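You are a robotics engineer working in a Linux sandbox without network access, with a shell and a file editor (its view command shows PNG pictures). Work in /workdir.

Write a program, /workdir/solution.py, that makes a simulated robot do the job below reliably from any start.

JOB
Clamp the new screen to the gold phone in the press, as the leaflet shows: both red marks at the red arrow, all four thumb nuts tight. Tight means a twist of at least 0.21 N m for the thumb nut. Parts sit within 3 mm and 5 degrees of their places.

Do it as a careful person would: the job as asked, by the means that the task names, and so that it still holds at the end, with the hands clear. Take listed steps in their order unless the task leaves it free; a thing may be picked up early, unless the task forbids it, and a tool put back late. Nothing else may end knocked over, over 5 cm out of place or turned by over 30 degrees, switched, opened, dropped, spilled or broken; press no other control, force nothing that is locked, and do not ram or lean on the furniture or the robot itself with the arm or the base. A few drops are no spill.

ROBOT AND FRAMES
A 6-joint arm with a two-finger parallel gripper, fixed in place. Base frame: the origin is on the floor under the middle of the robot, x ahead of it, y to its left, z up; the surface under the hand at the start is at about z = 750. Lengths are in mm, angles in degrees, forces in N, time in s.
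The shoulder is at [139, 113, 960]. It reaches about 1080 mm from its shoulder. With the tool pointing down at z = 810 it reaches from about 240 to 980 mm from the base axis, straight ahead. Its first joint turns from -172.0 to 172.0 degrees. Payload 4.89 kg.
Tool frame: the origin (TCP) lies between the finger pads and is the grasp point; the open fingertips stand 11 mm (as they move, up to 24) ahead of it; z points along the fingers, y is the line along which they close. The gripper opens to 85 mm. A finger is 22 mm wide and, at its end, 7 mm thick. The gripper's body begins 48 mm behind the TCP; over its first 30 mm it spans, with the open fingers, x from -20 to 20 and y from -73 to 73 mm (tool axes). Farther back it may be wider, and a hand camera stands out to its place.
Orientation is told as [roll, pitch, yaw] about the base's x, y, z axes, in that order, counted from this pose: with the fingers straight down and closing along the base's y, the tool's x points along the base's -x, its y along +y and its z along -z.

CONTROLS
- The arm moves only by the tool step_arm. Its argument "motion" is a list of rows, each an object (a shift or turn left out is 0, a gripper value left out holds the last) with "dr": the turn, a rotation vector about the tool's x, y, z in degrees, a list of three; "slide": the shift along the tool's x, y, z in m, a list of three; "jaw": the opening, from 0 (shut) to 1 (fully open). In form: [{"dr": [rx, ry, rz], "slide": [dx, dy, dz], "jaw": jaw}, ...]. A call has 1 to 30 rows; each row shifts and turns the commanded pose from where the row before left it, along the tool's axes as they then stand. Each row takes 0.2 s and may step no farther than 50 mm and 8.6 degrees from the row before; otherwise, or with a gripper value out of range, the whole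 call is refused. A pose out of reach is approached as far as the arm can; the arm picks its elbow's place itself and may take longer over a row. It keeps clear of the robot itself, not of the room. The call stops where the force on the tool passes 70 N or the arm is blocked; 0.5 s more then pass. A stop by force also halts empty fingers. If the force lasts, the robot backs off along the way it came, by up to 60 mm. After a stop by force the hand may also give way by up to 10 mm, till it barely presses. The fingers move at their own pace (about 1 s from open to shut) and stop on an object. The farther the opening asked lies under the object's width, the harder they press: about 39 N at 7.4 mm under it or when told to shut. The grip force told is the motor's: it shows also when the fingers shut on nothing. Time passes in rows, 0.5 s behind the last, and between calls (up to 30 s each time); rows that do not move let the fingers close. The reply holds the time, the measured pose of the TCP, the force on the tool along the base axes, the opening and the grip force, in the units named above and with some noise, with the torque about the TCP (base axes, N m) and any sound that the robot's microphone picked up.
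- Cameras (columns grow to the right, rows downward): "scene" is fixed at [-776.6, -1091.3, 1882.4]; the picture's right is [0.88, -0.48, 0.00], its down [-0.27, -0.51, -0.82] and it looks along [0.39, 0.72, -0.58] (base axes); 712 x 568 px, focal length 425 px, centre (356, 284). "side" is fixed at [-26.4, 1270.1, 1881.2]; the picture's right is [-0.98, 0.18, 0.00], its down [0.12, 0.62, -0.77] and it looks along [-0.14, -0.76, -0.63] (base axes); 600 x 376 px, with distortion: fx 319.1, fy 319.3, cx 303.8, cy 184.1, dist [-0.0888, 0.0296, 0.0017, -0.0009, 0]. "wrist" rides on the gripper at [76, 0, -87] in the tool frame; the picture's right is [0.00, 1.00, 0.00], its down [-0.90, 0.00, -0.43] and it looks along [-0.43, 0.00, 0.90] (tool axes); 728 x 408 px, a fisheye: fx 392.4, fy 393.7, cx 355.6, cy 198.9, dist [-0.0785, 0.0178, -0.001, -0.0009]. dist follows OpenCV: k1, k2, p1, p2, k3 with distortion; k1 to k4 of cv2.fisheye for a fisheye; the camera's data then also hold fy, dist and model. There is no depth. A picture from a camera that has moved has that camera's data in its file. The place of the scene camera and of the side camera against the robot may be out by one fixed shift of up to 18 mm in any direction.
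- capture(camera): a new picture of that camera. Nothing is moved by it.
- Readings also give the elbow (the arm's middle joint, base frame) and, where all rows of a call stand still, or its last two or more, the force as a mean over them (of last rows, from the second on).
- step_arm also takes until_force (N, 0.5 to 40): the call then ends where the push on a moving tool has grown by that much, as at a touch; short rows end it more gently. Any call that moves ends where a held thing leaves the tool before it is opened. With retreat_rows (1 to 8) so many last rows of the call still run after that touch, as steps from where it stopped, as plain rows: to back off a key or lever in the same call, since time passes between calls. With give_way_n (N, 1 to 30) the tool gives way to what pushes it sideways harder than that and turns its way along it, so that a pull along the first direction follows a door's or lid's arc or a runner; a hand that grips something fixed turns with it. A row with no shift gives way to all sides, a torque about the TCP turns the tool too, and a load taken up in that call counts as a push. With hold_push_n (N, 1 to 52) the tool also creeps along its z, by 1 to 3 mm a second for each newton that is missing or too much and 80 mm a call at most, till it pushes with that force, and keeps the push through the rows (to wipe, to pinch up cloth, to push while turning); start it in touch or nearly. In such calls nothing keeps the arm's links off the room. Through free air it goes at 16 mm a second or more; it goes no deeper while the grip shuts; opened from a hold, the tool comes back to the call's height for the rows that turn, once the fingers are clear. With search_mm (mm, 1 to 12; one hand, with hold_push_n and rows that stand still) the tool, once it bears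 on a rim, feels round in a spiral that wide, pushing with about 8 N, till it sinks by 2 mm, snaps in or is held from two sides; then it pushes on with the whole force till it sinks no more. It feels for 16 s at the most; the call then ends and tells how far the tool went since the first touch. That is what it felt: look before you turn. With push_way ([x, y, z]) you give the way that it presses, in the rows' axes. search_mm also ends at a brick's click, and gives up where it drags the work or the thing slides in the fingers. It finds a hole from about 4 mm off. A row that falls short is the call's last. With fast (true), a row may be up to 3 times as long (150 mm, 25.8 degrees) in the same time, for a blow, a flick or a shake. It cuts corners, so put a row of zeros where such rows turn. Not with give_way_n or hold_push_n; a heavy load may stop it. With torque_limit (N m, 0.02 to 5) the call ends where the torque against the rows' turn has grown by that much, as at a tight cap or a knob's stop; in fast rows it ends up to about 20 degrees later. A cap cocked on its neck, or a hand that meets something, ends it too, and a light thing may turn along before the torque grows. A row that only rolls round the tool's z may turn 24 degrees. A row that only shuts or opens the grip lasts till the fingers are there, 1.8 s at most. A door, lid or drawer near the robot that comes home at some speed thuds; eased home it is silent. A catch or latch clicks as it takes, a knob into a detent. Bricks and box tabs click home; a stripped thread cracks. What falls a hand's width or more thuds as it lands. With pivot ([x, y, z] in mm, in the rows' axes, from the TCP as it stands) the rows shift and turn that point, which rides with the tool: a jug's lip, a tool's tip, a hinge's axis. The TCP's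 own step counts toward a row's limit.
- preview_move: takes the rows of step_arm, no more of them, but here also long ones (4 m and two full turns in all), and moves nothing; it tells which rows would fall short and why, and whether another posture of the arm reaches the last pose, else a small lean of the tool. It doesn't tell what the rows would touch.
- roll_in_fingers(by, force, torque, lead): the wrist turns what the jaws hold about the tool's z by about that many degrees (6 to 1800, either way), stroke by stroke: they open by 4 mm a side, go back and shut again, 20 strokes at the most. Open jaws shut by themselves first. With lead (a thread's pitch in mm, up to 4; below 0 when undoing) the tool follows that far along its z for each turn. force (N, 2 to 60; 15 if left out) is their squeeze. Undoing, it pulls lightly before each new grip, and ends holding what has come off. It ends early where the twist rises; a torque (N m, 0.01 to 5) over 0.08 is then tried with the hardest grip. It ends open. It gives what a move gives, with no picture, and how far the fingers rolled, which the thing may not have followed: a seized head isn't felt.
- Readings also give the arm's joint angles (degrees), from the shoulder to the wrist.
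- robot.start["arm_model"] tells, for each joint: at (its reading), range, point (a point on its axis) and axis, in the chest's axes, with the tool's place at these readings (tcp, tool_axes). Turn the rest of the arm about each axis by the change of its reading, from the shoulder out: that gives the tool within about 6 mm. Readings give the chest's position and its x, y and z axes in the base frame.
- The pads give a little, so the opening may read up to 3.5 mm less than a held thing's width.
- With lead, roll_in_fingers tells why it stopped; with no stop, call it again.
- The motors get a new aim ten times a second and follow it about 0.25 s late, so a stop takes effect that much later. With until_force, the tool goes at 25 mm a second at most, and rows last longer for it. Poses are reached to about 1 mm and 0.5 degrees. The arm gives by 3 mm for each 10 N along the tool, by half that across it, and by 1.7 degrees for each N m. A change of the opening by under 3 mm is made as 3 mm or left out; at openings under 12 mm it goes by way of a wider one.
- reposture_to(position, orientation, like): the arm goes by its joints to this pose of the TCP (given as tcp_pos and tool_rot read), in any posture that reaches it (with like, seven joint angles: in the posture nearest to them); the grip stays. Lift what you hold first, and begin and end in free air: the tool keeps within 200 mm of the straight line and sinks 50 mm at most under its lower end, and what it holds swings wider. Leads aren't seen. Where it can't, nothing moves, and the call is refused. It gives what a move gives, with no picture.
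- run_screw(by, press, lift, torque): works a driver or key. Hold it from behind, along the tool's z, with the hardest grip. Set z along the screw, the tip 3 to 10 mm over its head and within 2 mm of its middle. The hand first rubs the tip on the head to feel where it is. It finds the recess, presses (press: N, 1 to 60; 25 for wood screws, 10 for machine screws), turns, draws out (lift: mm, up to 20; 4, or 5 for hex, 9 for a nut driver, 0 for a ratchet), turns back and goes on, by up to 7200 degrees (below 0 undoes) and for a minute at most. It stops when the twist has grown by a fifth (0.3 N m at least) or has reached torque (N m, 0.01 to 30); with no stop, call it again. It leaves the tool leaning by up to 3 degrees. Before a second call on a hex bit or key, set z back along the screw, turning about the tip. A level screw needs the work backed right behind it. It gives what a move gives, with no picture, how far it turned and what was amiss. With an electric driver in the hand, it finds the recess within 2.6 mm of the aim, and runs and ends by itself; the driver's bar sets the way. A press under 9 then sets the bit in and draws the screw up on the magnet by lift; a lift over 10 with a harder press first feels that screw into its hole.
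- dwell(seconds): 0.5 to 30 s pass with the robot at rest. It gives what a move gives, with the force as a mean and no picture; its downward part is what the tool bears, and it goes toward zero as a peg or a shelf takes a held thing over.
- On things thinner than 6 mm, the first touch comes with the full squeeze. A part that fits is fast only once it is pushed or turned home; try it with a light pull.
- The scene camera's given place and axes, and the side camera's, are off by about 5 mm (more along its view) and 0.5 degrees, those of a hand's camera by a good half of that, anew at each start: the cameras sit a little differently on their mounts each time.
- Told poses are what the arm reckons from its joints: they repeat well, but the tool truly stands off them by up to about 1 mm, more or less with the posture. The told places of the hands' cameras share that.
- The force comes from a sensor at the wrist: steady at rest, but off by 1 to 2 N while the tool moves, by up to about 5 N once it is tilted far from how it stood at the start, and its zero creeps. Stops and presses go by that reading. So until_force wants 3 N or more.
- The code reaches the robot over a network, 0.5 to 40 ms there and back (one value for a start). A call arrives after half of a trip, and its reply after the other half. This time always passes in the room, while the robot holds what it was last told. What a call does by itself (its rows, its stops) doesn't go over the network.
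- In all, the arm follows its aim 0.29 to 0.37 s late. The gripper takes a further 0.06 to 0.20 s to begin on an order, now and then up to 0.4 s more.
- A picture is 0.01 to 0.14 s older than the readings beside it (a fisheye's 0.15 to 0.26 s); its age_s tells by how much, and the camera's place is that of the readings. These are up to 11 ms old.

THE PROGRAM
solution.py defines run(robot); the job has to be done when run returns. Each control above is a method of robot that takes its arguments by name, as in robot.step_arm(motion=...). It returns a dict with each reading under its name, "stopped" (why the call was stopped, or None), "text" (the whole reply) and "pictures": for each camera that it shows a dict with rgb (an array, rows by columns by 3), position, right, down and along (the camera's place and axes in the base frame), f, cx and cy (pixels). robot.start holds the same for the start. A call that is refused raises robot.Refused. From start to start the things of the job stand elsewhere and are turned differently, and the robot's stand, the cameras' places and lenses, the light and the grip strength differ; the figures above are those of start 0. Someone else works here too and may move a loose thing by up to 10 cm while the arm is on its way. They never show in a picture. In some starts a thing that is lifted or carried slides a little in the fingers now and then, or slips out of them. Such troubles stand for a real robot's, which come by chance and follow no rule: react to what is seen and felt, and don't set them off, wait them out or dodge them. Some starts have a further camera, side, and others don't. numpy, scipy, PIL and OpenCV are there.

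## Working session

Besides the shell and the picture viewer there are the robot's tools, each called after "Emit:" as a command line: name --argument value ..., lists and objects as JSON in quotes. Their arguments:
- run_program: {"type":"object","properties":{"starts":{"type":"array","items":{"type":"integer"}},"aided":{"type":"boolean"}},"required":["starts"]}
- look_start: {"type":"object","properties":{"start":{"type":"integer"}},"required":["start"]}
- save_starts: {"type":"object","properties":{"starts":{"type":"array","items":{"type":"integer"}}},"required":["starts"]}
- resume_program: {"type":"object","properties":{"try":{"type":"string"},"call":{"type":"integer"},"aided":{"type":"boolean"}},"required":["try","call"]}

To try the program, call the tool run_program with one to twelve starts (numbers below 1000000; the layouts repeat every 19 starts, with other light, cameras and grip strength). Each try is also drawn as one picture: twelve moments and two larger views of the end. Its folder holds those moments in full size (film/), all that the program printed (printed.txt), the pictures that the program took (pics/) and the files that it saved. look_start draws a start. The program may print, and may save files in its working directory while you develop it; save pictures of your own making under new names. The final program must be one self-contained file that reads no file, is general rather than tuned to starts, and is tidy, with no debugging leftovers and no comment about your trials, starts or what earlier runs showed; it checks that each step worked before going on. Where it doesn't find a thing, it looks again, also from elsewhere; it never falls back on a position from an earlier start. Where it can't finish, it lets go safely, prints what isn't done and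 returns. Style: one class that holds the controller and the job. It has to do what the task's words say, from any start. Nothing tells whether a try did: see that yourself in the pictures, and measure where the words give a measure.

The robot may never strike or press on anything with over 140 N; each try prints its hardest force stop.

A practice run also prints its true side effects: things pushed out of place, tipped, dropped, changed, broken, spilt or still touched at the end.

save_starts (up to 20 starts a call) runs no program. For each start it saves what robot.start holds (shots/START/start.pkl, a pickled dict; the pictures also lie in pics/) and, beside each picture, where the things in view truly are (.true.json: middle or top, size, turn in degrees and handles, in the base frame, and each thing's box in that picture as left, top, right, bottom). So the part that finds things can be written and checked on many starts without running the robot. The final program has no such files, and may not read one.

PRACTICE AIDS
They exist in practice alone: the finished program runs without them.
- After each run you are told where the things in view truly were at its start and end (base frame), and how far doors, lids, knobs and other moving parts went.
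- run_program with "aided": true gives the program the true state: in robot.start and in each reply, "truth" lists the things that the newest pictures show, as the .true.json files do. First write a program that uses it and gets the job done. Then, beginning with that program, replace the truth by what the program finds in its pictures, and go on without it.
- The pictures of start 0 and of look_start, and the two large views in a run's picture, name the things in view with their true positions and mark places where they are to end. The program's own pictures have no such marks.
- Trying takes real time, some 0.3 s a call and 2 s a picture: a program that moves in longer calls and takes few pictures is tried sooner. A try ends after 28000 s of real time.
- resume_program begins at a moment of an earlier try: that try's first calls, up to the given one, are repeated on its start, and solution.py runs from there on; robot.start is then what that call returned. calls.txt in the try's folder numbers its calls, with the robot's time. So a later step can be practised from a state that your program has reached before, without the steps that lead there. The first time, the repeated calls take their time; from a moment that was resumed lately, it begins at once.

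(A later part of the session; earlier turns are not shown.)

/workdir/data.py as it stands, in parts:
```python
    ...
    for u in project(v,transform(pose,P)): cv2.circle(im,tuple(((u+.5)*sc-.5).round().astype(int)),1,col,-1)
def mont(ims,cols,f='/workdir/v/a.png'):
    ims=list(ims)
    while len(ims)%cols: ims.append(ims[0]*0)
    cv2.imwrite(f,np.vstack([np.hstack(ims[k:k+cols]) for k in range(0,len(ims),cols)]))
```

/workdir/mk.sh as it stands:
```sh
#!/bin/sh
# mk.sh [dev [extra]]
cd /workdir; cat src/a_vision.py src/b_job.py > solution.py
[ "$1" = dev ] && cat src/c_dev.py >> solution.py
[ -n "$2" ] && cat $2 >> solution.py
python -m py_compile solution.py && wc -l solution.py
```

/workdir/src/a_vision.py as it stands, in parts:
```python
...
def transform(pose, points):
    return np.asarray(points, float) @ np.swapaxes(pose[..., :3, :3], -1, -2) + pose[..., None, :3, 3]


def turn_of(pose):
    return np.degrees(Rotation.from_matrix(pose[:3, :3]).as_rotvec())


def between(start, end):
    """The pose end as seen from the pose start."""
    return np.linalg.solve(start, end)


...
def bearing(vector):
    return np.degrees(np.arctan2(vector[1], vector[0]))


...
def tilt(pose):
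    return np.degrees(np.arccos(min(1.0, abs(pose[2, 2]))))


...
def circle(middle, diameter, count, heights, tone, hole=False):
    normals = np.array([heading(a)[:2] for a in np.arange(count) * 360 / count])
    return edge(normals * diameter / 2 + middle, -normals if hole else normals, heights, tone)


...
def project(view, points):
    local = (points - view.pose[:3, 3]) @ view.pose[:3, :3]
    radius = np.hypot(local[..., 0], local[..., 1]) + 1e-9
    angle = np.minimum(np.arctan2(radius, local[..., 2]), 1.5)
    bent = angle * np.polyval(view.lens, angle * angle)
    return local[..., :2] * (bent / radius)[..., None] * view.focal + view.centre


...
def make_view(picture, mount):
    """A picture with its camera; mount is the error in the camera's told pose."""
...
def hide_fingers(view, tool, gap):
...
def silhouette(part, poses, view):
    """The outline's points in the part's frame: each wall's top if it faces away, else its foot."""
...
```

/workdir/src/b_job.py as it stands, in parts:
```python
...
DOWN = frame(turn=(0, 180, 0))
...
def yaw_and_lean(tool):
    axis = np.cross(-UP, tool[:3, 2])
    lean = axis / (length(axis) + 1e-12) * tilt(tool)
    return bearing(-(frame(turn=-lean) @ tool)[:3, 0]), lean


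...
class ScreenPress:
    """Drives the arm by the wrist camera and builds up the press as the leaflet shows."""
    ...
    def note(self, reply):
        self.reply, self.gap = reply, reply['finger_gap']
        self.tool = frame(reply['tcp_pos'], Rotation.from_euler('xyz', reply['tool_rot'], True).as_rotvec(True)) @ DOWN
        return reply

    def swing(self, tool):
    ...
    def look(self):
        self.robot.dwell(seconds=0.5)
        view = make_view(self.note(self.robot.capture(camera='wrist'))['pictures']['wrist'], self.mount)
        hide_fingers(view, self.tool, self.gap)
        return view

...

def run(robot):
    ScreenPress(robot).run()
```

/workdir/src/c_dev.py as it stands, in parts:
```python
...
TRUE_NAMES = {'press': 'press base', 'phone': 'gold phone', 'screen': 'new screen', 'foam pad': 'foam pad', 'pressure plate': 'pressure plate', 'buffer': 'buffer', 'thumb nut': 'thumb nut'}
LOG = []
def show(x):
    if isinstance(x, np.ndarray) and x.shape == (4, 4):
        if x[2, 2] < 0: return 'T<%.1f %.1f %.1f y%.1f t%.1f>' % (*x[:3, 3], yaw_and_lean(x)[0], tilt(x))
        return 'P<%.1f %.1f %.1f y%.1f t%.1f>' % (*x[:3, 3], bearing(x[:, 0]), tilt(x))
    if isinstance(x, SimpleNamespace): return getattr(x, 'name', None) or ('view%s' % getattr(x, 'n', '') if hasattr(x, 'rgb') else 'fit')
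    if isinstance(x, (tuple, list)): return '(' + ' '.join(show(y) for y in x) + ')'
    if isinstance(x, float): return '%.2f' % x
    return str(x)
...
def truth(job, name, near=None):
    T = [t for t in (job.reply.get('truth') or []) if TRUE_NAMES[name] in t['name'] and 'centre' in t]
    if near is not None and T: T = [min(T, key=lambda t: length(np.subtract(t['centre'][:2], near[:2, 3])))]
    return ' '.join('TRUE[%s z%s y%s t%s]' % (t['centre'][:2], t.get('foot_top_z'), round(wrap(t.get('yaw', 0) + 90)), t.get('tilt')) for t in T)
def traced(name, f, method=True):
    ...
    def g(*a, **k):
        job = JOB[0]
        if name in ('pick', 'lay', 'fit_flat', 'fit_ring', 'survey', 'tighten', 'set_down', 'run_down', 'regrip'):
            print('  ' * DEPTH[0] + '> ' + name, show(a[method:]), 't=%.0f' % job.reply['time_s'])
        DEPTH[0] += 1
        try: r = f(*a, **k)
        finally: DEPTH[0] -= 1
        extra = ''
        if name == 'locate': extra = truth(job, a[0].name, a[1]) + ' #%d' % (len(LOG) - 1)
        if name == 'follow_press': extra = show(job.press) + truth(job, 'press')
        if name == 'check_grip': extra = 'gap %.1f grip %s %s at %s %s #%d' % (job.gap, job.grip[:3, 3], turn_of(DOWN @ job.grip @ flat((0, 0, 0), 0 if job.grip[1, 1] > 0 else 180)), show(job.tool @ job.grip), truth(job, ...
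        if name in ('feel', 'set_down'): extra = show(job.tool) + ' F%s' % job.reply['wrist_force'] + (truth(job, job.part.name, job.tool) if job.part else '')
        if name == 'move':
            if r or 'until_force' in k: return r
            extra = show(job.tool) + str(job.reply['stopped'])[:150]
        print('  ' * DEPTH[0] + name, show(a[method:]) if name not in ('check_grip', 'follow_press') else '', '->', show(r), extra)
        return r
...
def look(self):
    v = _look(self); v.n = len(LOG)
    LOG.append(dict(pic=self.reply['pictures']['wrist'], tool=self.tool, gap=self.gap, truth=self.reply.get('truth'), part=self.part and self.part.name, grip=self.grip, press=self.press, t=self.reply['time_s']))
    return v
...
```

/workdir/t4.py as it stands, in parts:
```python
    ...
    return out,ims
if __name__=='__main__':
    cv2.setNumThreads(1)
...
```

Emit:
run_program --starts '[0,5,11,16]' --aided true

```text
start 0: the program ran to its end; ended at 6 s after 5 calls; force stops 0; side effects: none; picture: runs/015_start0/film.png
truly, at the start (base frame, mm): press base middle [605.0, -148.0, 781.0], turned -82.0 degrees; gold phone body middle [557.0, -7.0, 770.0], turned -85.0 degrees; new screen middle [549.0, 83.0, 767.0], turned -85.0 degrees; orange foam pad middle [677.0, 48.0, 770.0], turned 5.0 degrees; blue pressure plate middle [595.0, -302.0, 764.0], turned -90.0 degrees; yellow buffer middle [615.0, -394.0, 762.0], turned -26.0 degrees; yellow buffer middle [427.0, -110.0, 756.0], turned 132.0 degrees; yellow buffer middle [408.0, -249.0, 756.0], turned 0.0 degrees; thumb nut middle [511.0, -421.0, 763.0], turned 89.0 degrees; thumb nut middle [573.0, -454.0, 763.0], turned -90.0 degrees; thumb nut middle [630.0, -454.0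, 763.0], turned -90.0 degrees; thumb nut middle [833.0, -491.0, 757.0], turned -172.0 degrees; ribbed plywood board middle [600.0, 42.0, 758.0], turned -85.0 degrees; plywood peg board middle [601.0, -427.0, 755.0], turned -90.0 degrees
truly, at the end (base frame, mm): press base middle [605.0, -148.0, 781.0], turned -82.0 degrees; gold phone body middle [557.0, -7.0, 770.0], turned -85.0 degrees; new screen middle [549.0, 83.0, 767.0], turned -85.0 degrees; orange foam pad middle [677.0, 48.0, 770.0], turned 5.0 degrees; blue pressure plate middle [595.0, -302.0, 764.0], turned -90.0 degrees; yellow buffer middle [615.0, -394.0, 762.0], turned -26.0 degrees; yellow buffer middle [427.0, -110.0, 756.0], turned 132.0 degrees; yellow buffer middle [408.0, -249.0, 756.0], turned 0.0 degrees; thumb nut middle [511.0, -421.0, 763.0], turned 89.0 degrees; thumb nut middle [573.0, -454.0, 763.0], turned -90.0 degrees; thumb nut middle [630.0, -454.0, 763.0], turned -90.0 degrees; thumb nut middle [833.0, -491.0, 757.0], turned -172.0 degrees; plywood peg board middle [601.0, -427.0, 755.0], turned -90.0 degrees; sim reader middle [561.0, -541.0, 765.0], turned -92.0 degrees; ribbed plywood board middle [600.0, 42.0, 758.0], turned -85.0 degrees; shield can middle [617.0, -543.0, 764.0], turned -92.0 degrees
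vey
    press = self.find_press()
  File "solution.py", line 836, in g
    try: r = f(*a, **k)
             ~^^^^^^^^^
  File "solution.py", line 564, in find_press
    for pose, score in detect(PRESS, self.look_over(first + offset, radius, pitch), self.level)[:1]:
                                     ~~~~~~~~~~~~~~^^^^^^^^^^^^^^^^^^^^^^^^^^^^^^^
  File "solution.py", line 550, in look_over
    return self.look_from((*place[:2], self.level + 375), angle, pitch)
           ~~~~~~~~~~~~~~^^^^^^^^^^^^^^^^^^^^^^^^^^^^^^^^^^^^^^^^^^^^^^
  File "solution.py", line 545, in look_from
    return self.look()
           ~~~~~~~~~^^
  File "solution.py", line 859, in look
    v = _look(self); v.n = len(LOG)
  File "solution.py", line 539, in look
    view = make_view(self.note(self.robot.capture(camera='wrist'))['pictures']['wrist'], self.mount)
                     ~~~~~~~~~^^^^^^^^^^^^^^^^^^^^^^^^^^^^^^^^^^^^
  File "solution.py", line 469, in note
    self.reply, self.gap = reply, reply['finger_gap']
                                  ~~~~~^^^^^^^^^^^^^^
KeyError: 'finger_gap'
Traceback (most recent call last):
  File "solution.py", line 867, in run
    try: job.run()
         ~~~~~~~^^
  File "solution.py", line 797, in run
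    self.survey()
    ~~~~~~~~~~~^^
  File "solution.py", line 836, in g
    try: r = f(*a, **k)
             ~^^^^^^^^^
  File "solution.py", line 574, in survey
    press = self.find_press()
  File "solution.py", line 836, in g
    try: r = f(*a, **k)
             ~^^^^^^^^^
  File "solution.py", line 564, in find_press
    for pose, score in detect(PRESS, self.look_over(first + offset, radius, pitch), self.level)[:1]:
                                     ~~~~~~~~~~~~~~^^^^^^^^^^^^^^^^^^^^^^^^^^^^^^^
  File "solution.py", line 550, in look_over
    return self.look_from((*place[:2], self.level + 375), angle, pitch)
           ~~~~~~~~~~~~~~^^^^^^^^^^^^^^^^^^^^^^^^^^^^^^^^^^^^^^^^^^^^^^
  File "solution.py", line 545, in look_from
    return self.look()
           ~~~~~~~~~^^
  File "solution.py", line 859, in look
    v = _look(self); v.n = len(LOG)
  File "solution.py", line 539, in look
    view = make_view(self.note(self.robot.capture(camera='wrist'))['pictures']['wrist'], self.mount)
                     ~~~~~~~~~^^^^^^^^^^^^^^^^^^^^^^^^^^^^^^^^^^^^
  File "solution.py", line 469, in note
    self.reply, self.gap = reply, reply['finger_gap']
                                  ~~~~~^^^^^^^^^^^^^^
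KeyError: 'finger_gap'

END t=5 real=4 cpu=1

start 5: the program ran to its end; ended at 7 s after 5 calls; force stops 0; side effects: none; picture: runs/015_start5/film.png
truly, at the start (base frame, mm): press base middle [565.0, -179.0, 781.0], turned 91.0 degrees; gold phone body middle [565.0, -45.0, 770.0], turned -99.0 degrees; new screen middle [578.0, 44.0, 767.0], turned -99.0 degrees; orange foam pad middle [695.0, -20.0, 770.0], turned -9.0 degrees; blue pressure plate middle [647.0, -354.0, 764.0], turned -91.0 degrees; yellow buffer middle [456.0, -310.0, 756.0], turned -169.0 degrees; yellow buffer middle [515.0, -366.0, 756.0], turned 75.0 degrees; yellow buffer middle [706.0, -145.0, 756.0], turned 92.0 degrees; yellow buffer middle [444.0, -477.0, 756.0], turned -78.0 degrees; thumb nut middle [378.0, -341.0, 757.0], turned -117.0 degrees; thumb nut middle [587.0, -447.0, 764.0], turned 108.0 degrees; thumb nut middle [630.0, -504.0, 763.0], turned -90.0 degrees; thumb nut middle [659.0, -456.0, 763.0], turned 12.0 degrees; ribbed plywood board middle [618.0, -8.0, 758.0], turned -99.0 degrees; pink cloth middle [495.0, 208.0, 772.0], its own corners [[453.0, 308.0, 751.0], [455.0, 222.0, 751.0], [557.0, 108.0, 751.0], [561.0, 238.0, 751.0]], 24% lying open
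truly, at the end (base frame, mm): press base middle [565.0, -179.0, 781.0], turned 91.0 degrees; gold phone body middle [565.0, -45.0, 770.0], turned -99.0 degrees; new screen middle [578.0, 44.0, 767.0], turned -99.0 degrees; orange foam pad middle [695.0, -20.0, 770.0], turned -9.0 degrees; blue pressure plate middle [647.0, -354.0, 764.0], turned -91.0 degrees; yellow buffer middle [456.0, -310.0, 756.0], turned -169.0 degrees; yellow buffer middle [515.0, -366.0, 756.0], turned 75.0 degrees; yellow buffer middle [706.0, -145.0, 756.0], turned 92.0 degrees; yellow buffer middle [444.0, -477.0, 756.0], turned -78.0 degrees; thumb nut middle [378.0, -341.0, 757.0], turned -117.0 degrees; thumb nut middle [587.0, -447.0, 764.0], turned 108.0 degrees; thumb nut middle [630.0, -504.0, 763.0], turned -90.0 degrees; thumb nut middle [659.0, -456.0, 763.0], turned 12.0 degrees; plywood peg board middle [601.0, -477.0, 755.0], turned -90.0 degrees; ribbed plywood board middle [618.0, -8.0, 758.0], turned -99.0 degrees
vey
    press = self.find_press()
  File "solution.py", line 836, in g
    try: r = f(*a, **k)
             ~^^^^^^^^^
  File "solution.py", line 564, in find_press
    for pose, score in detect(PRESS, self.look_over(first + offset, radius, pitch), self.level)[:1]:
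                                     ~~~~~~~~~~~~~~^^^^^^^^^^^^^^^^^^^^^^^^^^^^^^^
  File "solution.py", line 550, in look_over
    return self.look_from((*place[:2], self.level + 375), angle, pitch)
           ~~~~~~~~~~~~~~^^^^^^^^^^^^^^^^^^^^^^^^^^^^^^^^^^^^^^^^^^^^^^
  File "solution.py", line 545, in look_from
    return self.look()
           ~~~~~~~~~^^
  File "solution.py", line 859, in look
    v = _look(self); v.n = len(LOG)
  File "solution.py", line 539, in look
    view = make_view(self.note(self.robot.capture(camera='wrist'))['pictures']['wrist'], self.mount)
                     ~~~~~~~~~^^^^^^^^^^^^^^^^^^^^^^^^^^^^^^^^^^^^
  File "solution.py", line 469, in note
    self.reply, self.gap = reply, reply['finger_gap']
                                  ~~~~~^^^^^^^^^^^^^^
KeyError: 'finger_gap'
Traceback (most recent call last):
  File "solution.py", line 867, in run
    try: job.run()
         ~~~~~~~^^
  File "solution.py", line 797, in run
    self.survey()
    ~~~~~~~~~~~^^
  File "solution.py", line 836, in g
    try: r = f(*a, **k)
             ~^^^^^^^^^
  File "solution.py", line 574, in survey
    press = self.find_press()
  File "solution.py", line 836, in g
    try: r = f(*a, **k)
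             ~^^^^^^^^^
  File "solution.py", line 564, in find_press
    for pose, score in detect(PRESS, self.look_over(first + offset, radius, pitch), self.level)[:1]:
                                     ~~~~~~~~~~~~~~^^^^^^^^^^^^^^^^^^^^^^^^^^^^^^^
  File "solution.py", line 550, in look_over
    return self.look_from((*place[:2], self.level + 375), angle, pitch)
           ~~~~~~~~~~~~~~^^^^^^^^^^^^^^^^^^^^^^^^^^^^^^^^^^^^^^^^^^^^^^
  File "solution.py", line 545, in look_from
    return self.look()
           ~~~~~~~~~^^
  File "solution.py", line 859, in look
    v = _look(self); v.n = len(LOG)
  File "solution.py", line 539, in look
    view = make_view(self.note(self.robot.capture(camera='wrist'))['pictures']['wrist'], self.mount)
                     ~~~~~~~~~^^^^^^^^^^^^^^^^^^^^^^^^^^^^^^^^^^^^
  File "solution.py", line 469, in note
    self.reply, self.gap = reply, reply['finger_gap']
                                  ~~~~~^^^^^^^^^^^^^^
KeyError: 'finger_gap'

END t=6 real=5 cpu=1

start 11: the program ran to its end; ended at 6 s after 5 calls; force stops 0; side effects: none; picture: runs/015_start11/film.png
truly, at the start (base frame, mm): press base middle [572.0, -344.0, 781.0], turned -90.0 degrees; gold phone body middle [482.0, -211.0, 770.0], turned -98.0 degrees; new screen middle [495.0, -121.0, 767.0], turned -98.0 degrees; orange foam pad middle [612.0, -184.0, 770.0], turned -8.0 degrees; blue pressure plate middle [531.0, -475.0, 764.0], turned -88.0 degrees; yellow buffer middle [738.0, -706.0, 756.0], turned -31.0 degrees; yellow buffer middle [391.0, -443.0, 756.0], turned 38.0 degrees; yellow buffer middle [386.0, -643.0, 756.0], turned -67.0 degrees; yellow buffer middle [839.0, -564.0, 756.0], turned -57.0 degrees; thumb nut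 middle [397.0, -535.0, 757.0], turned -15.0 degrees; thumb nut middle [481.0, -593.0, 763.0], turned 145.0 degrees; thumb nut middle [607.0, -582.0, 763.0], turned 52.0 degrees; thumb nut middle [792.0, -557.0, 757.0], turned -115.0 degrees; ribbed plywood board middle [535.0, -173.0, 758.0], turned -98.0 degrees
truly, at the end (base frame, mm): press base middle [572.0, -344.0, 781.0], turned -90.0 degrees; gold phone body middle [482.0, -211.0, 770.0], turned -98.0 degrees; new screen middle [495.0, -121.0, 767.0], turned -98.0 degrees; orange foam pad middle [612.0, -184.0, 770.0], turned -8.0 degrees; blue pressure plate middle [531.0, -475.0, 764.0], turned -88.0 degrees; yellow buffer middle [738.0, -706.0, 756.0], turned -31.0 degrees; yellow buffer middle [391.0, -443.0, 756.0], turned 38.0 degrees; yellow buffer middle [386.0, -643.0, 756.0], turned -67.0 degrees; yellow buffer middle [839.0, -564.0, 756.0], turned -57.0 degrees; thumb nut middle [397.0, -535.0, 757.0], turned -15.0 degrees; thumb nut middle [481.0, -593.0, 763.0], turned 145.0 degrees; thumb nut middle [607.0, -582.0, 763.0], turned 52.0 degrees; thumb nut middle [792.0, -557.0, 757.0], turned -115.0 degrees; ribbed plywood board middle [535.0, -173.0, 758.0], turned -98.0 degrees; plywood peg board middle [551.0, -627.0, 755.0], turned -90.0 degrees
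vey
    press = self.find_press()
  File "solution.py", line 836, in g
    try: r = f(*a, **k)
             ~^^^^^^^^^
  File "solution.py", line 564, in find_press
    for pose, score in detect(PRESS, self.look_over(first + offset, radius, pitch), self.level)[:1]:
                                     ~~~~~~~~~~~~~~^^^^^^^^^^^^^^^^^^^^^^^^^^^^^^^
  File "solution.py", line 550, in look_over
    return self.look_from((*place[:2], self.level + 375), angle, pitch)
           ~~~~~~~~~~~~~~^^^^^^^^^^^^^^^^^^^^^^^^^^^^^^^^^^^^^^^^^^^^^^
  File "solution.py", line 545, in look_from
    return self.look()
           ~~~~~~~~~^^
  File "solution.py", line 859, in look
    v = _look(self); v.n = len(LOG)
  File "solution.py", line 539, in look
    view = make_view(self.note(self.robot.capture(camera='wrist'))['pictures']['wrist'], self.mount)
                     ~~~~~~~~~^^^^^^^^^^^^^^^^^^^^^^^^^^^^^^^^^^^^
  File "solution.py", line 469, in note
    self.reply, self.gap = reply, reply['finger_gap']
                                  ~~~~~^^^^^^^^^^^^^^
KeyError: 'finger_gap'
Traceback (most recent call last):
  File "solution.py", line 867, in run
    try: job.run()
         ~~~~~~~^^
  File "solution.py", line 797, in run
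    self.survey()
    ~~~~~~~~~~~^^
  File "solution.py", line 836, in g
    try: r = f(*a, **k)
             ~^^^^^^^^^
  File "solution.py", line 574, in survey
    press = self.find_press()
  File "solution.py", line 836, in g
    try: r = f(*a, **k)
             ~^^^^^^^^^
  File "solution.py", line 564, in find_press
    for pose, score in detect(PRESS, self.look_over(first + offset, radius, pitch), self.level)[:1]:
                                     ~~~~~~~~~~~~~~^^^^^^^^^^^^^^^^^^^^^^^^^^^^^^^
  File "solution.py", line 550, in look_over
    return self.look_from((*place[:2], self.level + 375), angle, pitch)
           ~~~~~~~~~~~~~~^^^^^^^^^^^^^^^^^^^^^^^^^^^^^^^^^^^^^^^^^^^^^^
  File "solution.py", line 545, in look_from
    return self.look()
           ~~~~~~~~~^^
  File "solution.py", line 859, in look
    v = _look(self); v.n = len(LOG)
  File "solution.py", line 539, in look
    view = make_view(self.note(self.robot.capture(camera='wrist'))['pictures']['wrist'], self.mount)
                     ~~~~~~~~~^^^^^^^^^^^^^^^^^^^^^^^^^^^^^^^^^^^^
  File "solution.py", line 469, in note
    self.reply, self.gap = reply, reply['finger_gap']
                                  ~~~~~^^^^^^^^^^^^^^
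KeyError: 'finger_gap'

END t=5 real=4 cpu=1

start 16: the program ran to its end; ended at 6 s after 5 calls; force stops 0; side effects: none; picture: runs/015_start16/film.png
truly, at the start (base frame, mm): press base middle [398.0, -180.0, 781.0], turned 11.0 degrees; gold phone body middle [577.0, -154.0, 770.0], turned -87.0 degrees; new screen middle [572.0, -64.0, 767.0], turned -87.0 degrees; orange foam pad middle [699.0, -101.0, 770.0], turned 3.0 degrees; blue pressure plate middle [584.0, -315.0, 764.0], turned -148.0 degrees; yellow buffer middle [804.0, -564.0, 756.0], turned -141.0 degrees; yellow buffer middle [403.0, -400.0, 756.0], turned 83.0 degrees; yellow buffer middle [846.0, -527.0, 756.0], turned 77.0 degrees; yellow buffer middle [460.0, -532.0, 756.0], turned -147.0 degrees; thumb nut middle [509.0, -507.0, 764.0], turned -162.0 degrees; thumb nut middle [580.0, -565.0, 763.0], turned -90.0 degrees; thumb nut middle [637.0, -565.0, 763.0], turned -90.0 degrees; thumb nut middle [716.0, -443.0, 757.0], turned -32.0 degrees; plywood peg board middle [609.0, -538.0, 755.0], turned -90.0 degrees; sim reader middle [561.0, -641.0, 765.0], turned -92.0 degrees
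truly, at the end (base frame, mm): press base middle [398.0, -180.0, 781.0], turned 11.0 degrees; gold phone body middle [577.0, -154.0, 770.0], turned -87.0 degrees; new screen middle [572.0, -64.0, 767.0], turned -87.0 degrees; orange foam pad middle [699.0, -101.0, 770.0], turned 3.0 degrees; blue pressure plate middle [584.0, -315.0, 764.0], turned -148.0 degrees; yellow buffer middle [804.0, -564.0, 756.0], turned -141.0 degrees; yellow buffer middle [403.0, -400.0, 756.0], turned 83.0 degrees; yellow buffer middle [846.0, -527.0, 756.0], turned 77.0 degrees; yellow buffer middle [460.0, -532.0, 756.0], turned -147.0 degrees; thumb nut middle [509.0, -507.0, 764.0], turned -162.0 degrees; thumb nut middle [580.0, -565.0, 763.0], turned -90.0 degrees; thumb nut middle [637.0, -565.0, 763.0], turned -90.0 degrees; thumb nut middle [716.0, -443.0, 757.0], turned -32.0 degrees; ribbed plywood board middle [621.0, -106.0, 758.0], turned -87.0 degrees; plywood peg board middle [609.0, -538.0, 755.0], turned -90.0 degrees
vey
    press = self.find_press()
  File "solution.py", line 836, in g
    try: r = f(*a, **k)
             ~^^^^^^^^^
  File "solution.py", line 564, in find_press
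    for pose, score in detect(PRESS, self.look_over(first + offset, radius, pitch), self.level)[:1]:
                                     ~~~~~~~~~~~~~~^^^^^^^^^^^^^^^^^^^^^^^^^^^^^^^
  File "solution.py", line 550, in look_over
    return self.look_from((*place[:2], self.level + 375), angle, pitch)
           ~~~~~~~~~~~~~~^^^^^^^^^^^^^^^^^^^^^^^^^^^^^^^^^^^^^^^^^^^^^^
  File "solution.py", line 545, in look_from
    return self.look()
           ~~~~~~~~~^^
  File "solution.py", line 859, in look
    v = _look(self); v.n = len(LOG)
  File "solution.py", line 539, in look
    view = make_view(self.note(self.robot.capture(camera='wrist'))['pictures']['wrist'], self.mount)
                     ~~~~~~~~~^^^^^^^^^^^^^^^^^^^^^^^^^^^^^^^^^^^^
  File "solution.py", line 469, in note
    self.reply, self.gap = reply, reply['finger_gap']
                                  ~~~~~^^^^^^^^^^^^^^
KeyError: 'finger_gap'
Traceback (most recent call last):
  File "solution.py", line 867, in run
    try: job.run()
         ~~~~~~~^^
  File "solution.py", line 797, in run
    self.survey()
    ~~~~~~~~~~~^^
  File "solution.py", line 836, in g
    try: r = f(*a, **k)
             ~^^^^^^^^^
  File "solution.py", line 574, in survey
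    press = self.find_press()
  File "solution.py", line 836, in g
    try: r = f(*a, **k)
             ~^^^^^^^^^
  File "solution.py", line 564, in find_press
    for pose, score in detect(PRESS, self.look_over(first + offset, radius, pitch), self.level)[:1]:
                                     ~~~~~~~~~~~~~~^^^^^^^^^^^^^^^^^^^^^^^^^^^^^^^
  File "solution.py", line 550, in look_over
    return self.look_from((*place[:2], self.level + 375), angle, pitch)
           ~~~~~~~~~~~~~~^^^^^^^^^^^^^^^^^^^^^^^^^^^^^^^^^^^^^^^^^^^^^^
  File "solution.py", line 545, in look_from
    return self.look()
           ~~~~~~~~~^^
  File "solution.py", line 859, in look
    v = _look(self); v.n = len(LOG)
  File "solution.py", line 539, in look
    view = make_view(self.note(self.robot.capture(camera='wrist'))['pictures']['wrist'], self.mount)
                     ~~~~~~~~~^^^^^^^^^^^^^^^^^^^^^^^^^^^^^^^^^^^^
  File "solution.py", line 469, in note
    self.reply, self.gap = reply, reply['finger_gap']
                                  ~~~~~^^^^^^^^^^^^^^
KeyError: 'finger_gap'

END t=5 real=5 cpu=1
```

```bash
cd /workdir && python - <<'E'
s=open('src/b_job.py').read()
s=s.replace("""        self.robot.dwell(seconds=0.5)
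        view = make_view(self.note(self.robot.capture(camera='wrist'))['pictures']['wrist'], self.mount)
""","""        self.note(self.robot.dwell(seconds=0.5))
        view = make_view(self.robot.capture(camera='wrist')['pictures']['wrist'], self.mount)
""")
s=s.replace("""True).as_rotvec(True)) @ DOWN
        return reply
""","""True).as_rotvec(True)) @ DOWN
""")
open('src/b_job.py','w').write(s)
s=open('src/c_dev.py').read()
s=s.replace("LOG = []\n","""LOG = []
import builtins
TRACE = open('trace.txt', 'w') if __name__ != 'solution' or True else None
def tprint(*a): builtins.print(*a, file=TRACE, flush=True)
CAP = [None]
_mv = make_view
""")
s=s.replace("print('  ' *","tprint('  ' *")
s=s.replace("(job.reply.get('truth') or [])","((CAP[0] if CAP[0] and CAP[0]['_t'] == job.reply['time_s'] else job.reply).get('truth') or [])")
s=s.replace("pic=self.reply['pictures']['wrist'], tool=self.tool, gap=self.gap, truth=self.reply.get('truth')","pic=CAP[0]['pictures']['wrist'], tool=self.tool, gap=self.gap, truth=CAP[0].get('truth')")
s=s.replace("""def run(robot):
    job = JOB[0] = ScreenPress(robot); t0 = time.time()
    try: job.run()
    except Exception: traceback.print_exc(); print(traceback.format_exc())
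""","""class Spy:
    def __init__(s, r): s._r = r
    def __getattr__(s, n): return getattr(s._r, n)
    def capture(s, **k):
        CAP[0] = r = s._r.capture(**k); r['_t'] = JOB[0].reply['time_s']; return r
def run(robot):
    job = JOB[0] = ScreenPress(Spy(robot)); t0 = time.time()
    try: job.run()
    except Exception: tprint(traceback.format_exc()); print(traceback.format_exc()[-300:])
""")
s=s.replace("TRACE = open('trace.txt', 'w') if __name__ != 'solution' or True else None","TRACE = open('trace.txt', 'w')")
open('src/c_dev.py','w').write(s)
E
./mk.sh dev
```

```text
878 solution.py
```

Emit:
run_program --starts '[5]' --aided true

```text
start 5: the program ran to its end; ended at 276 s after 184 calls; force stops 0; side effects: none; picture: runs/016_start5/film.png
truly, at the start (base frame, mm): press base middle [565.0, -179.0, 781.0], turned 91.0 degrees; gold phone body middle [565.0, -45.0, 770.0], turned -99.0 degrees; new screen middle [578.0, 44.0, 767.0], turned -99.0 degrees; orange foam pad middle [695.0, -20.0, 770.0], turned -9.0 degrees; blue pressure plate middle [647.0, -354.0, 764.0], turned -91.0 degrees; yellow buffer middle [456.0, -310.0, 756.0], turned -169.0 degrees; yellow buffer middle [515.0, -366.0, 756.0], turned 75.0 degrees; yellow buffer middle [706.0, -145.0, 756.0], turned 92.0 degrees; yellow buffer middle [444.0, -477.0, 756.0], turned -78.0 degrees; thumb nut middle [378.0, -341.0, 757.0], turned -117.0 degrees; thumb nut middle [587.0, -447.0, 764.0], turned 108.0 degrees; thumb nut middle [630.0, -504.0, 763.0], turned -90.0 degrees; thumb nut middle [659.0, -456.0, 763.0], turned 12.0 degrees; ribbed plywood board middle [618.0, -8.0, 758.0], turned -99.0 degrees; pink cloth middle [495.0, 208.0, 772.0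], its own corners [[453.0, 308.0, 751.0], [455.0, 222.0, 751.0], [557.0, 108.0, 751.0], [561.0, 238.0, 751.0]], 24% lying open
truly, at the end (base frame, mm): press base middle [565.0, -179.0, 781.0], turned 91.0 degrees; gold phone body middle [564.0, -178.0, 770.0], turned 91.0 degrees; new screen middle [564.0, -178.0, 774.0], turned 91.0 degrees; orange foam pad middle [695.0, -20.0, 770.0], turned -9.0 degrees; blue pressure plate middle [647.0, -354.0, 764.0], turned -91.0 degrees; yellow buffer middle [456.0, -310.0, 756.0], turned -169.0 degrees; yellow buffer middle [515.0, -366.0, 756.0], turned 75.0 degrees; yellow buffer middle [706.0, -145.0, 756.0], turned 92.0 degrees; yellow buffer middle [444.0, -477.0, 756.0], turned -78.0 degrees; thumb nut middle [378.0, -341.0, 757.0], turned -117.0 degrees; thumb nut middle [587.0, -447.0, 764.0], turned 108.0 degrees; thumb nut middle [630.0, -504.0, 763.0], turned -90.0 degrees; thumb nut middle [659.0, -456.0, 763.0], turned 12.0 degrees; ribbed plywood board middle [618.0, -8.0, 758.0], turned -99.0 degrees; plywood peg board middle [601.0, -477.0, 755.0], turned -90.0 degrees; press leaflet middle [871.0, -339.0, 883.0], turned -95.0 degrees
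Not done: the screen is not in its place.
END t=275 real=285 cpu=52
```

```bash
cd /workdir && cut -c1-260 runs/016_start5/trace.txt | head -90
```

```text
> survey () t=0
  find_press () -> P<561.9 -177.2 750.0 y-178.8 t0.0> 
  . refine press sup 0.83 seen 0.96 sc 0.43 P<565.9 -178.4 750.1 y-179.3 t0.0>
survey () -> None 
> fit_flat (phone) t=60
  sightings (phone (view1 view2 view3 view4 view5 view6 view7 view8 view9 view10 view11 view12)) -> ((P<565.3 -44.4 766.1 y-8.4 t0.0> view2)) 
  > pick (phone P<565.3 -44.4 766.1 y-8.4 t0.0> view2) t=60
        . refine phone sup 0.96 seen 1.00 sc 0.76 P<564.1 -44.5 766.9 y-9.0 t0.3>
      locate (phone P<565.3 -44.4 766.1 y-8.4 t0.0> (view18) 750.07 150) -> P<564.1 -44.5 766.9 y-9.0 t0.3> TRUE[[565.0, -45.0] z[766.0, 775.0] y-9 t0] #18
    approach (phone P<565.3 -44.4 766.1 y-8.4 t0.0> view2) -> (P<564.1 -44.5 766.9 y-9.0 t0.0> T<564.1 -44.5 787.4 y-9.0 t0.0>) 
    feel (T<564.1 -44.5 787.4 y-9.0 t0.0>) -> True T<564.1 -45.0 788.2 y-9.0 t0.1> F[-0.1, 0.2, 0.4]
      . refine phone sup 0.95 seen 0.97 sc 0.72 P<563.8 -44.5 836.6 y-9.1 t0.1>
    check_grip  -> True gap 58.8 grip [ 0.33  0.39 21.36] [-0.06  0.11 -0.09] at P<563.8 -44.5 836.6 y-9.1 t0.1> TRUE[[564.0, -45.0] z[836.0, 845.0] y-9 t0] #19
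  pick (phone P<565.3 -44.4 766.1 y-8.4 t0.0> view2) -> True 
  > lay (phone) t=92
      . refine phone sup 0.94 seen 0.99 sc 0.72 P<566.3 -65.5 845.0 y-178.8 t0.4>
    check_grip  -> True gap 58.8 grip [ 1.68  0.41 21.7 ] [-0.19  0.28  0.02] at P<566.3 -65.5 845.0 y-178.8 t0.4> TRUE[[565.0, -65.0] z[844.0, 853.0] y-179 t0] #20
      . refine press sup 0.86 seen 0.85 sc 0.73 P<565.9 -178.5 750.3 y-179.1 t0.0>
    follow_press  -> True P<565.9 -178.5 750.1 y-179.1 t0.0>TRUE[[565.0, -179.0] z[750.0, 811.0] y-179 t0]
    > set_down (P<565.9 -178.5 765.5 y-179.1 t0.0> 32) t=99
        . refine phone sup 0.92 seen 0.99 sc 0.70 P<565.8 -178.3 781.9 y-179.3 t0.1>
      check_grip  -> True gap 58.8 grip [ 1.43  0.21 21.47] [-0.31  0.27 -0.01] at P<565.8 -178.3 781.9 y-179.3 t0.1> TRUE[[564.0, -178.0] z[781.0, 791.0] y-179 t0] #21
      feel (T<564.6 -178.2 782.9 y-179.1 t0.4> 3) -> False T<564.7 -177.8 788.2 y-179.3 t0.4> F[-0.3, -0.3, 0.6]TRUE[[565.0, -178.0] z[766.0, 775.0] y-179 t0]
    set_down (P<565.9 -178.5 765.5 y-179.1 t0.0> 32) -> 1.26 T<564.7 -177.8 788.2 y-179.3 t0.4> F[-0.3, -0.3, 0.6]TRUE[[565.0, -178.0] z[766.0, 775.0] y-179 t0]
      . refine press sup 0.78 seen 0.95 sc 0.83 P<564.9 -178.6 750.1 y-179.2 t0.0>
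    follow_press  -> True P<564.9 -178.6 750.1 y-179.2 t0.0>TRUE[[565.0, -179.0] z[750.0, 811.0] y-179 t0]
      . refine phone sup 0.96 seen 1.00 sc 0.75 P<565.5 -177.9 766.6 y-179.3 t0.2>
    locate (phone P<564.9 -178.6 765.5 y-179.2 t0.0> (view22) 750.07 30) -> P<565.5 -177.9 766.6 y-179.3 t0.2> TRUE[[565.0, -178.0] z[766.0, 775.0] y-179 t0] #22
  lay (phone) -> (P<565.5 -177.9 766.6 y-179.3 t0.2> view22) 
fit_flat (phone) -> P<-0.6 -0.7 16.5 y-0.1 t0.2> 
> fit_flat (screen) t=109
  sightings (screen (view1 view2 view3 view4 view5 view6 view7 view8 view9 view10 view11 view12)) -> ((P<578.7 44.0 766.1 y-8.5 t0.0> view3)) 
  > pick (screen P<578.7 44.0 766.1 y-8.5 t0.0> view3) t=109
        . refine screen sup 0.96 seen 1.00 sc 0.91 P<578.4 44.4 765.7 y-8.9 t0.4>
      locate (screen P<578.7 44.0 766.1 y-8.5 t0.0> (view23) 750.07 150) -> P<578.4 44.4 765.7 y-8.9 t0.4> TRUE[[578.0, 44.0] z[766.0, 769.0] y-9 t0] #23
    approach (screen P<578.7 44.0 766.1 y-8.5 t0.0> view3) -> (P<578.4 44.4 765.7 y-8.9 t0.0> T<578.4 44.4 784.9 y-8.9 t0.0>) 
    feel (T<578.4 44.4 784.9 y-8.9 t0.0>) -> True T<578.5 44.5 784.7 y-8.9 t0.1> F[-0.3, -0.2, 0.9]
      . refine screen sup 0.97 seen 0.80 sc 0.76 P<578.9 44.6 839.5 y-9.0 t0.2>
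    check_grip  -> True gap 54.4 grip [ 0.18  0.3  18.71] [ 0.02 -0.03 -0.12] at P<578.9 44.6 839.5 y-9.0 t0.2> TRUE[[579.0, 44.0] z[839.0, 842.0] y-9 t0] #24
  pick (screen P<578.7 44.0 766.1 y-8.5 t0.0> view3) -> True 
  > lay (screen) t=137
      . refine screen sup 0.95 seen 0.82 sc 0.73 P<565.6 -69.8 848.7 y-179.1 t0.4>
    check_grip  -> True gap 54.4 grip [ 1.28  0.33 19.23] [-0.06 -0.15 -0.02] at P<565.6 -69.8 848.7 y-179.1 t0.4> TRUE[[565.0, -69.0] z[849.0, 852.0] y-179 t0] #25
      . refine press sup 0.60 seen 0.77 sc 0.59 P<565.6 -178.8 750.2 y-179.3 t0.0>
        . refine press sup 0.83 seen 0.77 sc 0.62 P<565.7 -178.7 751.4 y-179.2 t1.5>
      locate (press P<564.9 -178.6 750.1 y-179.2 t0.0> (view25) 750.07 150) -> P<565.7 -178.7 751.4 y-179.2 t1.5> TRUE[[565.0, -179.0] z[750.0, 811.0] y-179 t0] #25
    follow_press  -> True P<565.7 -178.7 750.1 y-179.2 t0.0>TRUE[[565.0, -179.0] z[750.0, 811.0] y-179 t0]
    > set_down (P<566.2 -178.0 772.6 y-179.3 t0.0> 36) t=143
        . refine screen sup 0.72 seen 0.79 sc 0.65 P<568.6 -177.5 787.0 y-179.5 t1.6>
      check_grip  -> True gap 54.4 grip [ 3.46  0.45 18.34] [-0.1  -1.56 -0.11] at P<568.6 -177.5 787.0 y-179.5 t1.6> TRUE[[565.0, -177.0] z[786.0, 789.0] y-179 t0] #26
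        . refine screen sup 0.81 seen 0.83 sc 0.69 P<564.0 -178.2 784.8 y-179.2 t1.3>
      check_grip  -> True gap 54.4 grip [ 0.85  0.8  19.26] [-0.1  -0.3  -0.07] at P<564.0 -178.2 784.8 y-179.2 t1.3> TRUE[[563.0, -178.0] z[783.0, 790.0] y-179 t2] #27
        . refine screen sup 0.74 seen 0.80 sc 0.66 P<566.1 -177.4 785.8 y-179.1 t0.3>
      check_grip  -> True gap 54.4 grip [ 1.12  0.42 19.21] [-0.11 -0.4  -0.04] at P<566.1 -177.4 785.8 y-179.1 t0.3> TRUE[[566.0, -177.0] z[785.0, 790.0] y-179 t1] #28
      feel (T<565.0 -177.5 787.8 y-179.2 t0.4> 3) -> False T<564.8 -177.9 794.8 y-179.1 t0.6> F[0.2, 0.4, 1.1]TRUE[[565.0, -178.0] z[775.0, 780.0] y-179 t1]
    set_down (P<566.2 -178.0 772.6 y-179.3 t0.0> 36) -> 3.03 T<564.8 -177.9 794.8 y-179.1 t0.6> F[0.2, 0.4, 1.1]TRUE[[565.0, -178.0] z[775.0, 780.0] y-179 t1]
      . refine press sup 0.80 seen 0.92 sc 0.63 P<565.3 -178.5 750.1 y-179.2 t0.0>
    follow_press  -> True P<565.3 -178.5 750.1 y-179.2 t0.0>TRUE[[565.0, -179.0] z[750.0, 811.0] y-179 t0]
      . refine screen sup 0.80 seen 1.00 sc 0.84 P<562.4 -178.0 771.9 y-179.2 t2.3>
    locate (screen P<565.9 -177.7 772.6 y-179.3 t0.0> (view29) 750.07 30) -> P<562.4 -178.0 771.9 y-179.2 t2.3> TRUE[[564.0, -178.0] z[773.0, 776.0] y-179 t0] #29
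  lay (screen) -> (P<562.4 -178.0 771.9 y-179.2 t2.3> view29) 
  > pick (screen P<562.4 -178.0 771.9 y-179.2 t2.3> view29) t=158
        . refine screen sup 0.30 seen 1.00 sc 0.25 P<544.3 -175.8 756.8 y-179.1 t1.3>
      locate (screen P<562.4 -178.0 771.9 y-179.2 t2.3> (view30) 750.07 150) -> None TRUE[[564.0, -178.0] z[773.0, 776.0] y-179 t0] #30
    approach (screen P<562.4 -178.0 771.9 y-179.2 t2.3> view29) -> (None None) 
  pick (screen P<562.4 -178.0 771.9 y-179.2 t2.3> view29) -> False 
  sightings (screen (view31 view32 view33 view34 view35 view36)) -> ((P<571.0 -175.0 766.1 y-179.5 t0.0> view31)) 
  > pick (screen P<571.0 -175.0 766.1 y-179.5 t0.0> view31) t=191
        . refine screen sup 0.86 seen 1.00 sc 0.77 P<564.0 -177.8 774.0 y-179.2 t0.5>
      locate (screen P<571.0 -175.0 766.1 y-179.5 t0.0> (view37) 750.07 150) -> P<564.0 -177.8 774.0 y-179.2 t0.5> TRUE[[564.0, -178.0] z[773.0, 776.0] y-179 t0] #37
        . refine screen sup 0.30 seen 1.00 sc 0.27 P<544.2 -175.3 753.7 y-179.0 t1.8>
      locate (screen P<564.0 -177.8 774.0 y-179.2 t0.0> (view38) 750.07 150) -> None TRUE[[564.0, -178.0] z[773.0, 776.0] y-179 t0] #38
    approach (screen P<571.0 -175.0 766.1 y-179.5 t0.0> view31) -> (None None) 
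  pick (screen P<571.0 -175.0 766.1 y-179.5 t0.0> view31) -> False 
  sightings (screen (view39 view40 view41 view42 view43 view44 view45 view46 view47 view48 view49 view50)) -> ((P<566.5 -175.5 766.1 y-179.2 t0.0> view44)) 
  > pick (screen P<566.5 -175.5 766.1 y-179.2 t0.0> view44) t=258
        . refine screen sup 0.30 seen 1.00 sc 0.26 P<544.2 -175.5 755.0 y-178.8 t1.7>
      locate (screen P<566.5 -175.5 766.1 y-179.2 t0.0> (view51) 750.07 150) -> None TRUE[[564.0, -178.0] z[773.0, 776.0] y-179 t0] #51
    approach (screen P<566.5 -175.5 766.1 y-179.2 t0.0> view44) -> (None None) 
  pick (screen P<566.5 -175.5 766.1 y-179.2 t0.0> view44) -> False 
```

```bash
cd /workdir && cat > dv.py <<'E'
import pickle,glob,sys,numpy as np,cv2,time
exec(open('/workdir/src/a_vision.py').read()+open('/workdir/src/b_job.py').read())
np.set_printoptions(suppress=True,linewidth=200,precision=2)
NAMES={'press':'press base','phone':'gold phone','screen':'new screen','foam pad':'foam pad','pressure plate':'pressure plate','buffer':'buffer','thumb nut':'thumb nut'}
def load(run): return pickle.load(open(glob.glob(f'/workdir/runs/{run}/log.pkl')[0],'rb'))
def vw(D,i):
    l=D['log'][i]; v=make_view(l['pic'],D['mount']); hide_fingers(v,l['tool'],l['gap']); return v
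def raw(D,i): return D['log'][i]['pic']['rgb'][...,::-1].copy()
def true(D,i,part): return [t for t in D['log'][i]['truth'] or [] if NAMES[part.name] in t['name'] and 'centre' in t]
def draw(im,v,part,pose,sc=1,col=(0,0,255)):
    P,_=silhouette(part,pose,v)
    for u in project(v,transform(pose,P)): cv2.circle(im,tuple(((u+.5)*sc-.5).round().astype(int)),1,col,-1)
def mont(ims,cols,f='/workdir/v/a.png'):
    ims=list(ims)
    while len(ims)%cols: ims.append(ims[0]*0)
    cv2.imwrite(f,np.vstack([np.hstack(ims[k:k+cols]) for k in range(0,len(ims),cols)]))
def sh(x): return 'P<%.1f %.1f %.1f y%.1f t%.1f>' % (*x[:3, 3], bearing(x[:, 0]), tilt(x))
if __name__=='__main__':
    D=load(sys.argv[1]); sc=float(sys.argv[3]); ims=[]
    for i in sys.argv[4:]:
        im=cv2.resize(raw(D,int(i)),None,fx=sc,fy=sc,interpolation=cv2.INTER_AREA if sc<1 else cv2.INTER_CUBIC); cv2.putText(im,i,(5,18),0,.6,(255,0,255),2); ims.append(im)
    mont(ims,int(sys.argv[2]))
E
python - <<'E'
from dv import *
D=load('016_start5')
for i in list(range(13,30)):
    l=D['log'][i]; e=between(l['tool'],vw(D,i).told); print(i,round(yaw_and_lean(l['tool'])[0]),e[:3,3],turn_of(e))
ims=[raw(D,i)[:,200:520] for i in (25,26,29,30)]
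mont([cv2.resize(i,None,fx=1.3,fy=1.3) for i in ims],4)
E
```

```text
13 -20 [ 75.77   0.03 -85.97] [-19.97 -19.93  88.35]
14 -105 [ 76.55   0.58 -85.64] [-19.97 -19.96  88.34]
15 -59 [ 75.67   0.41 -86.04] [-20.01 -19.96  88.38]
16 20 [ 76.18  -0.49 -85.95] [-20.   -19.99  88.33]
17 66 [ 76.35  -0.59 -85.7 ] [-20.05 -20.07  88.34]
18 -8 [ 75.91  -0.06 -86.1 ] [-20.08 -20.    88.4 ]
19 -9 [ 75.89   0.01 -85.83] [-20.08 -19.99  88.42]
20 -179 [ 76.96   0.12 -85.61] [-19.9  -19.97  88.31]
21 -179 [ 76.71  -0.01 -85.84] [-19.88 -19.99  88.31]
22 -179 [ 76.91   0.33 -85.87] [-19.93 -20.    88.4 ]
23 -8 [ 76.04   0.33 -85.93] [-19.96 -19.98  88.42]
24 -9 [ 75.59   0.03 -85.73] [-19.97 -20.01  88.43]
25 -179 [ 76.61   0.06 -85.37] [-19.91 -19.98  88.35]
26 -179 [ 76.6   0.1 -85.7] [-19.95 -19.95  88.4 ]
27 -179 [ 76.73   0.42 -85.69] [-20.   -20.    88.35]
28 -179 [ 76.71   0.04 -85.7 ] [-19.96 -19.99  88.35]
29 -179 [ 76.61   0.04 -85.5 ] [-20.   -19.97  88.36]
```

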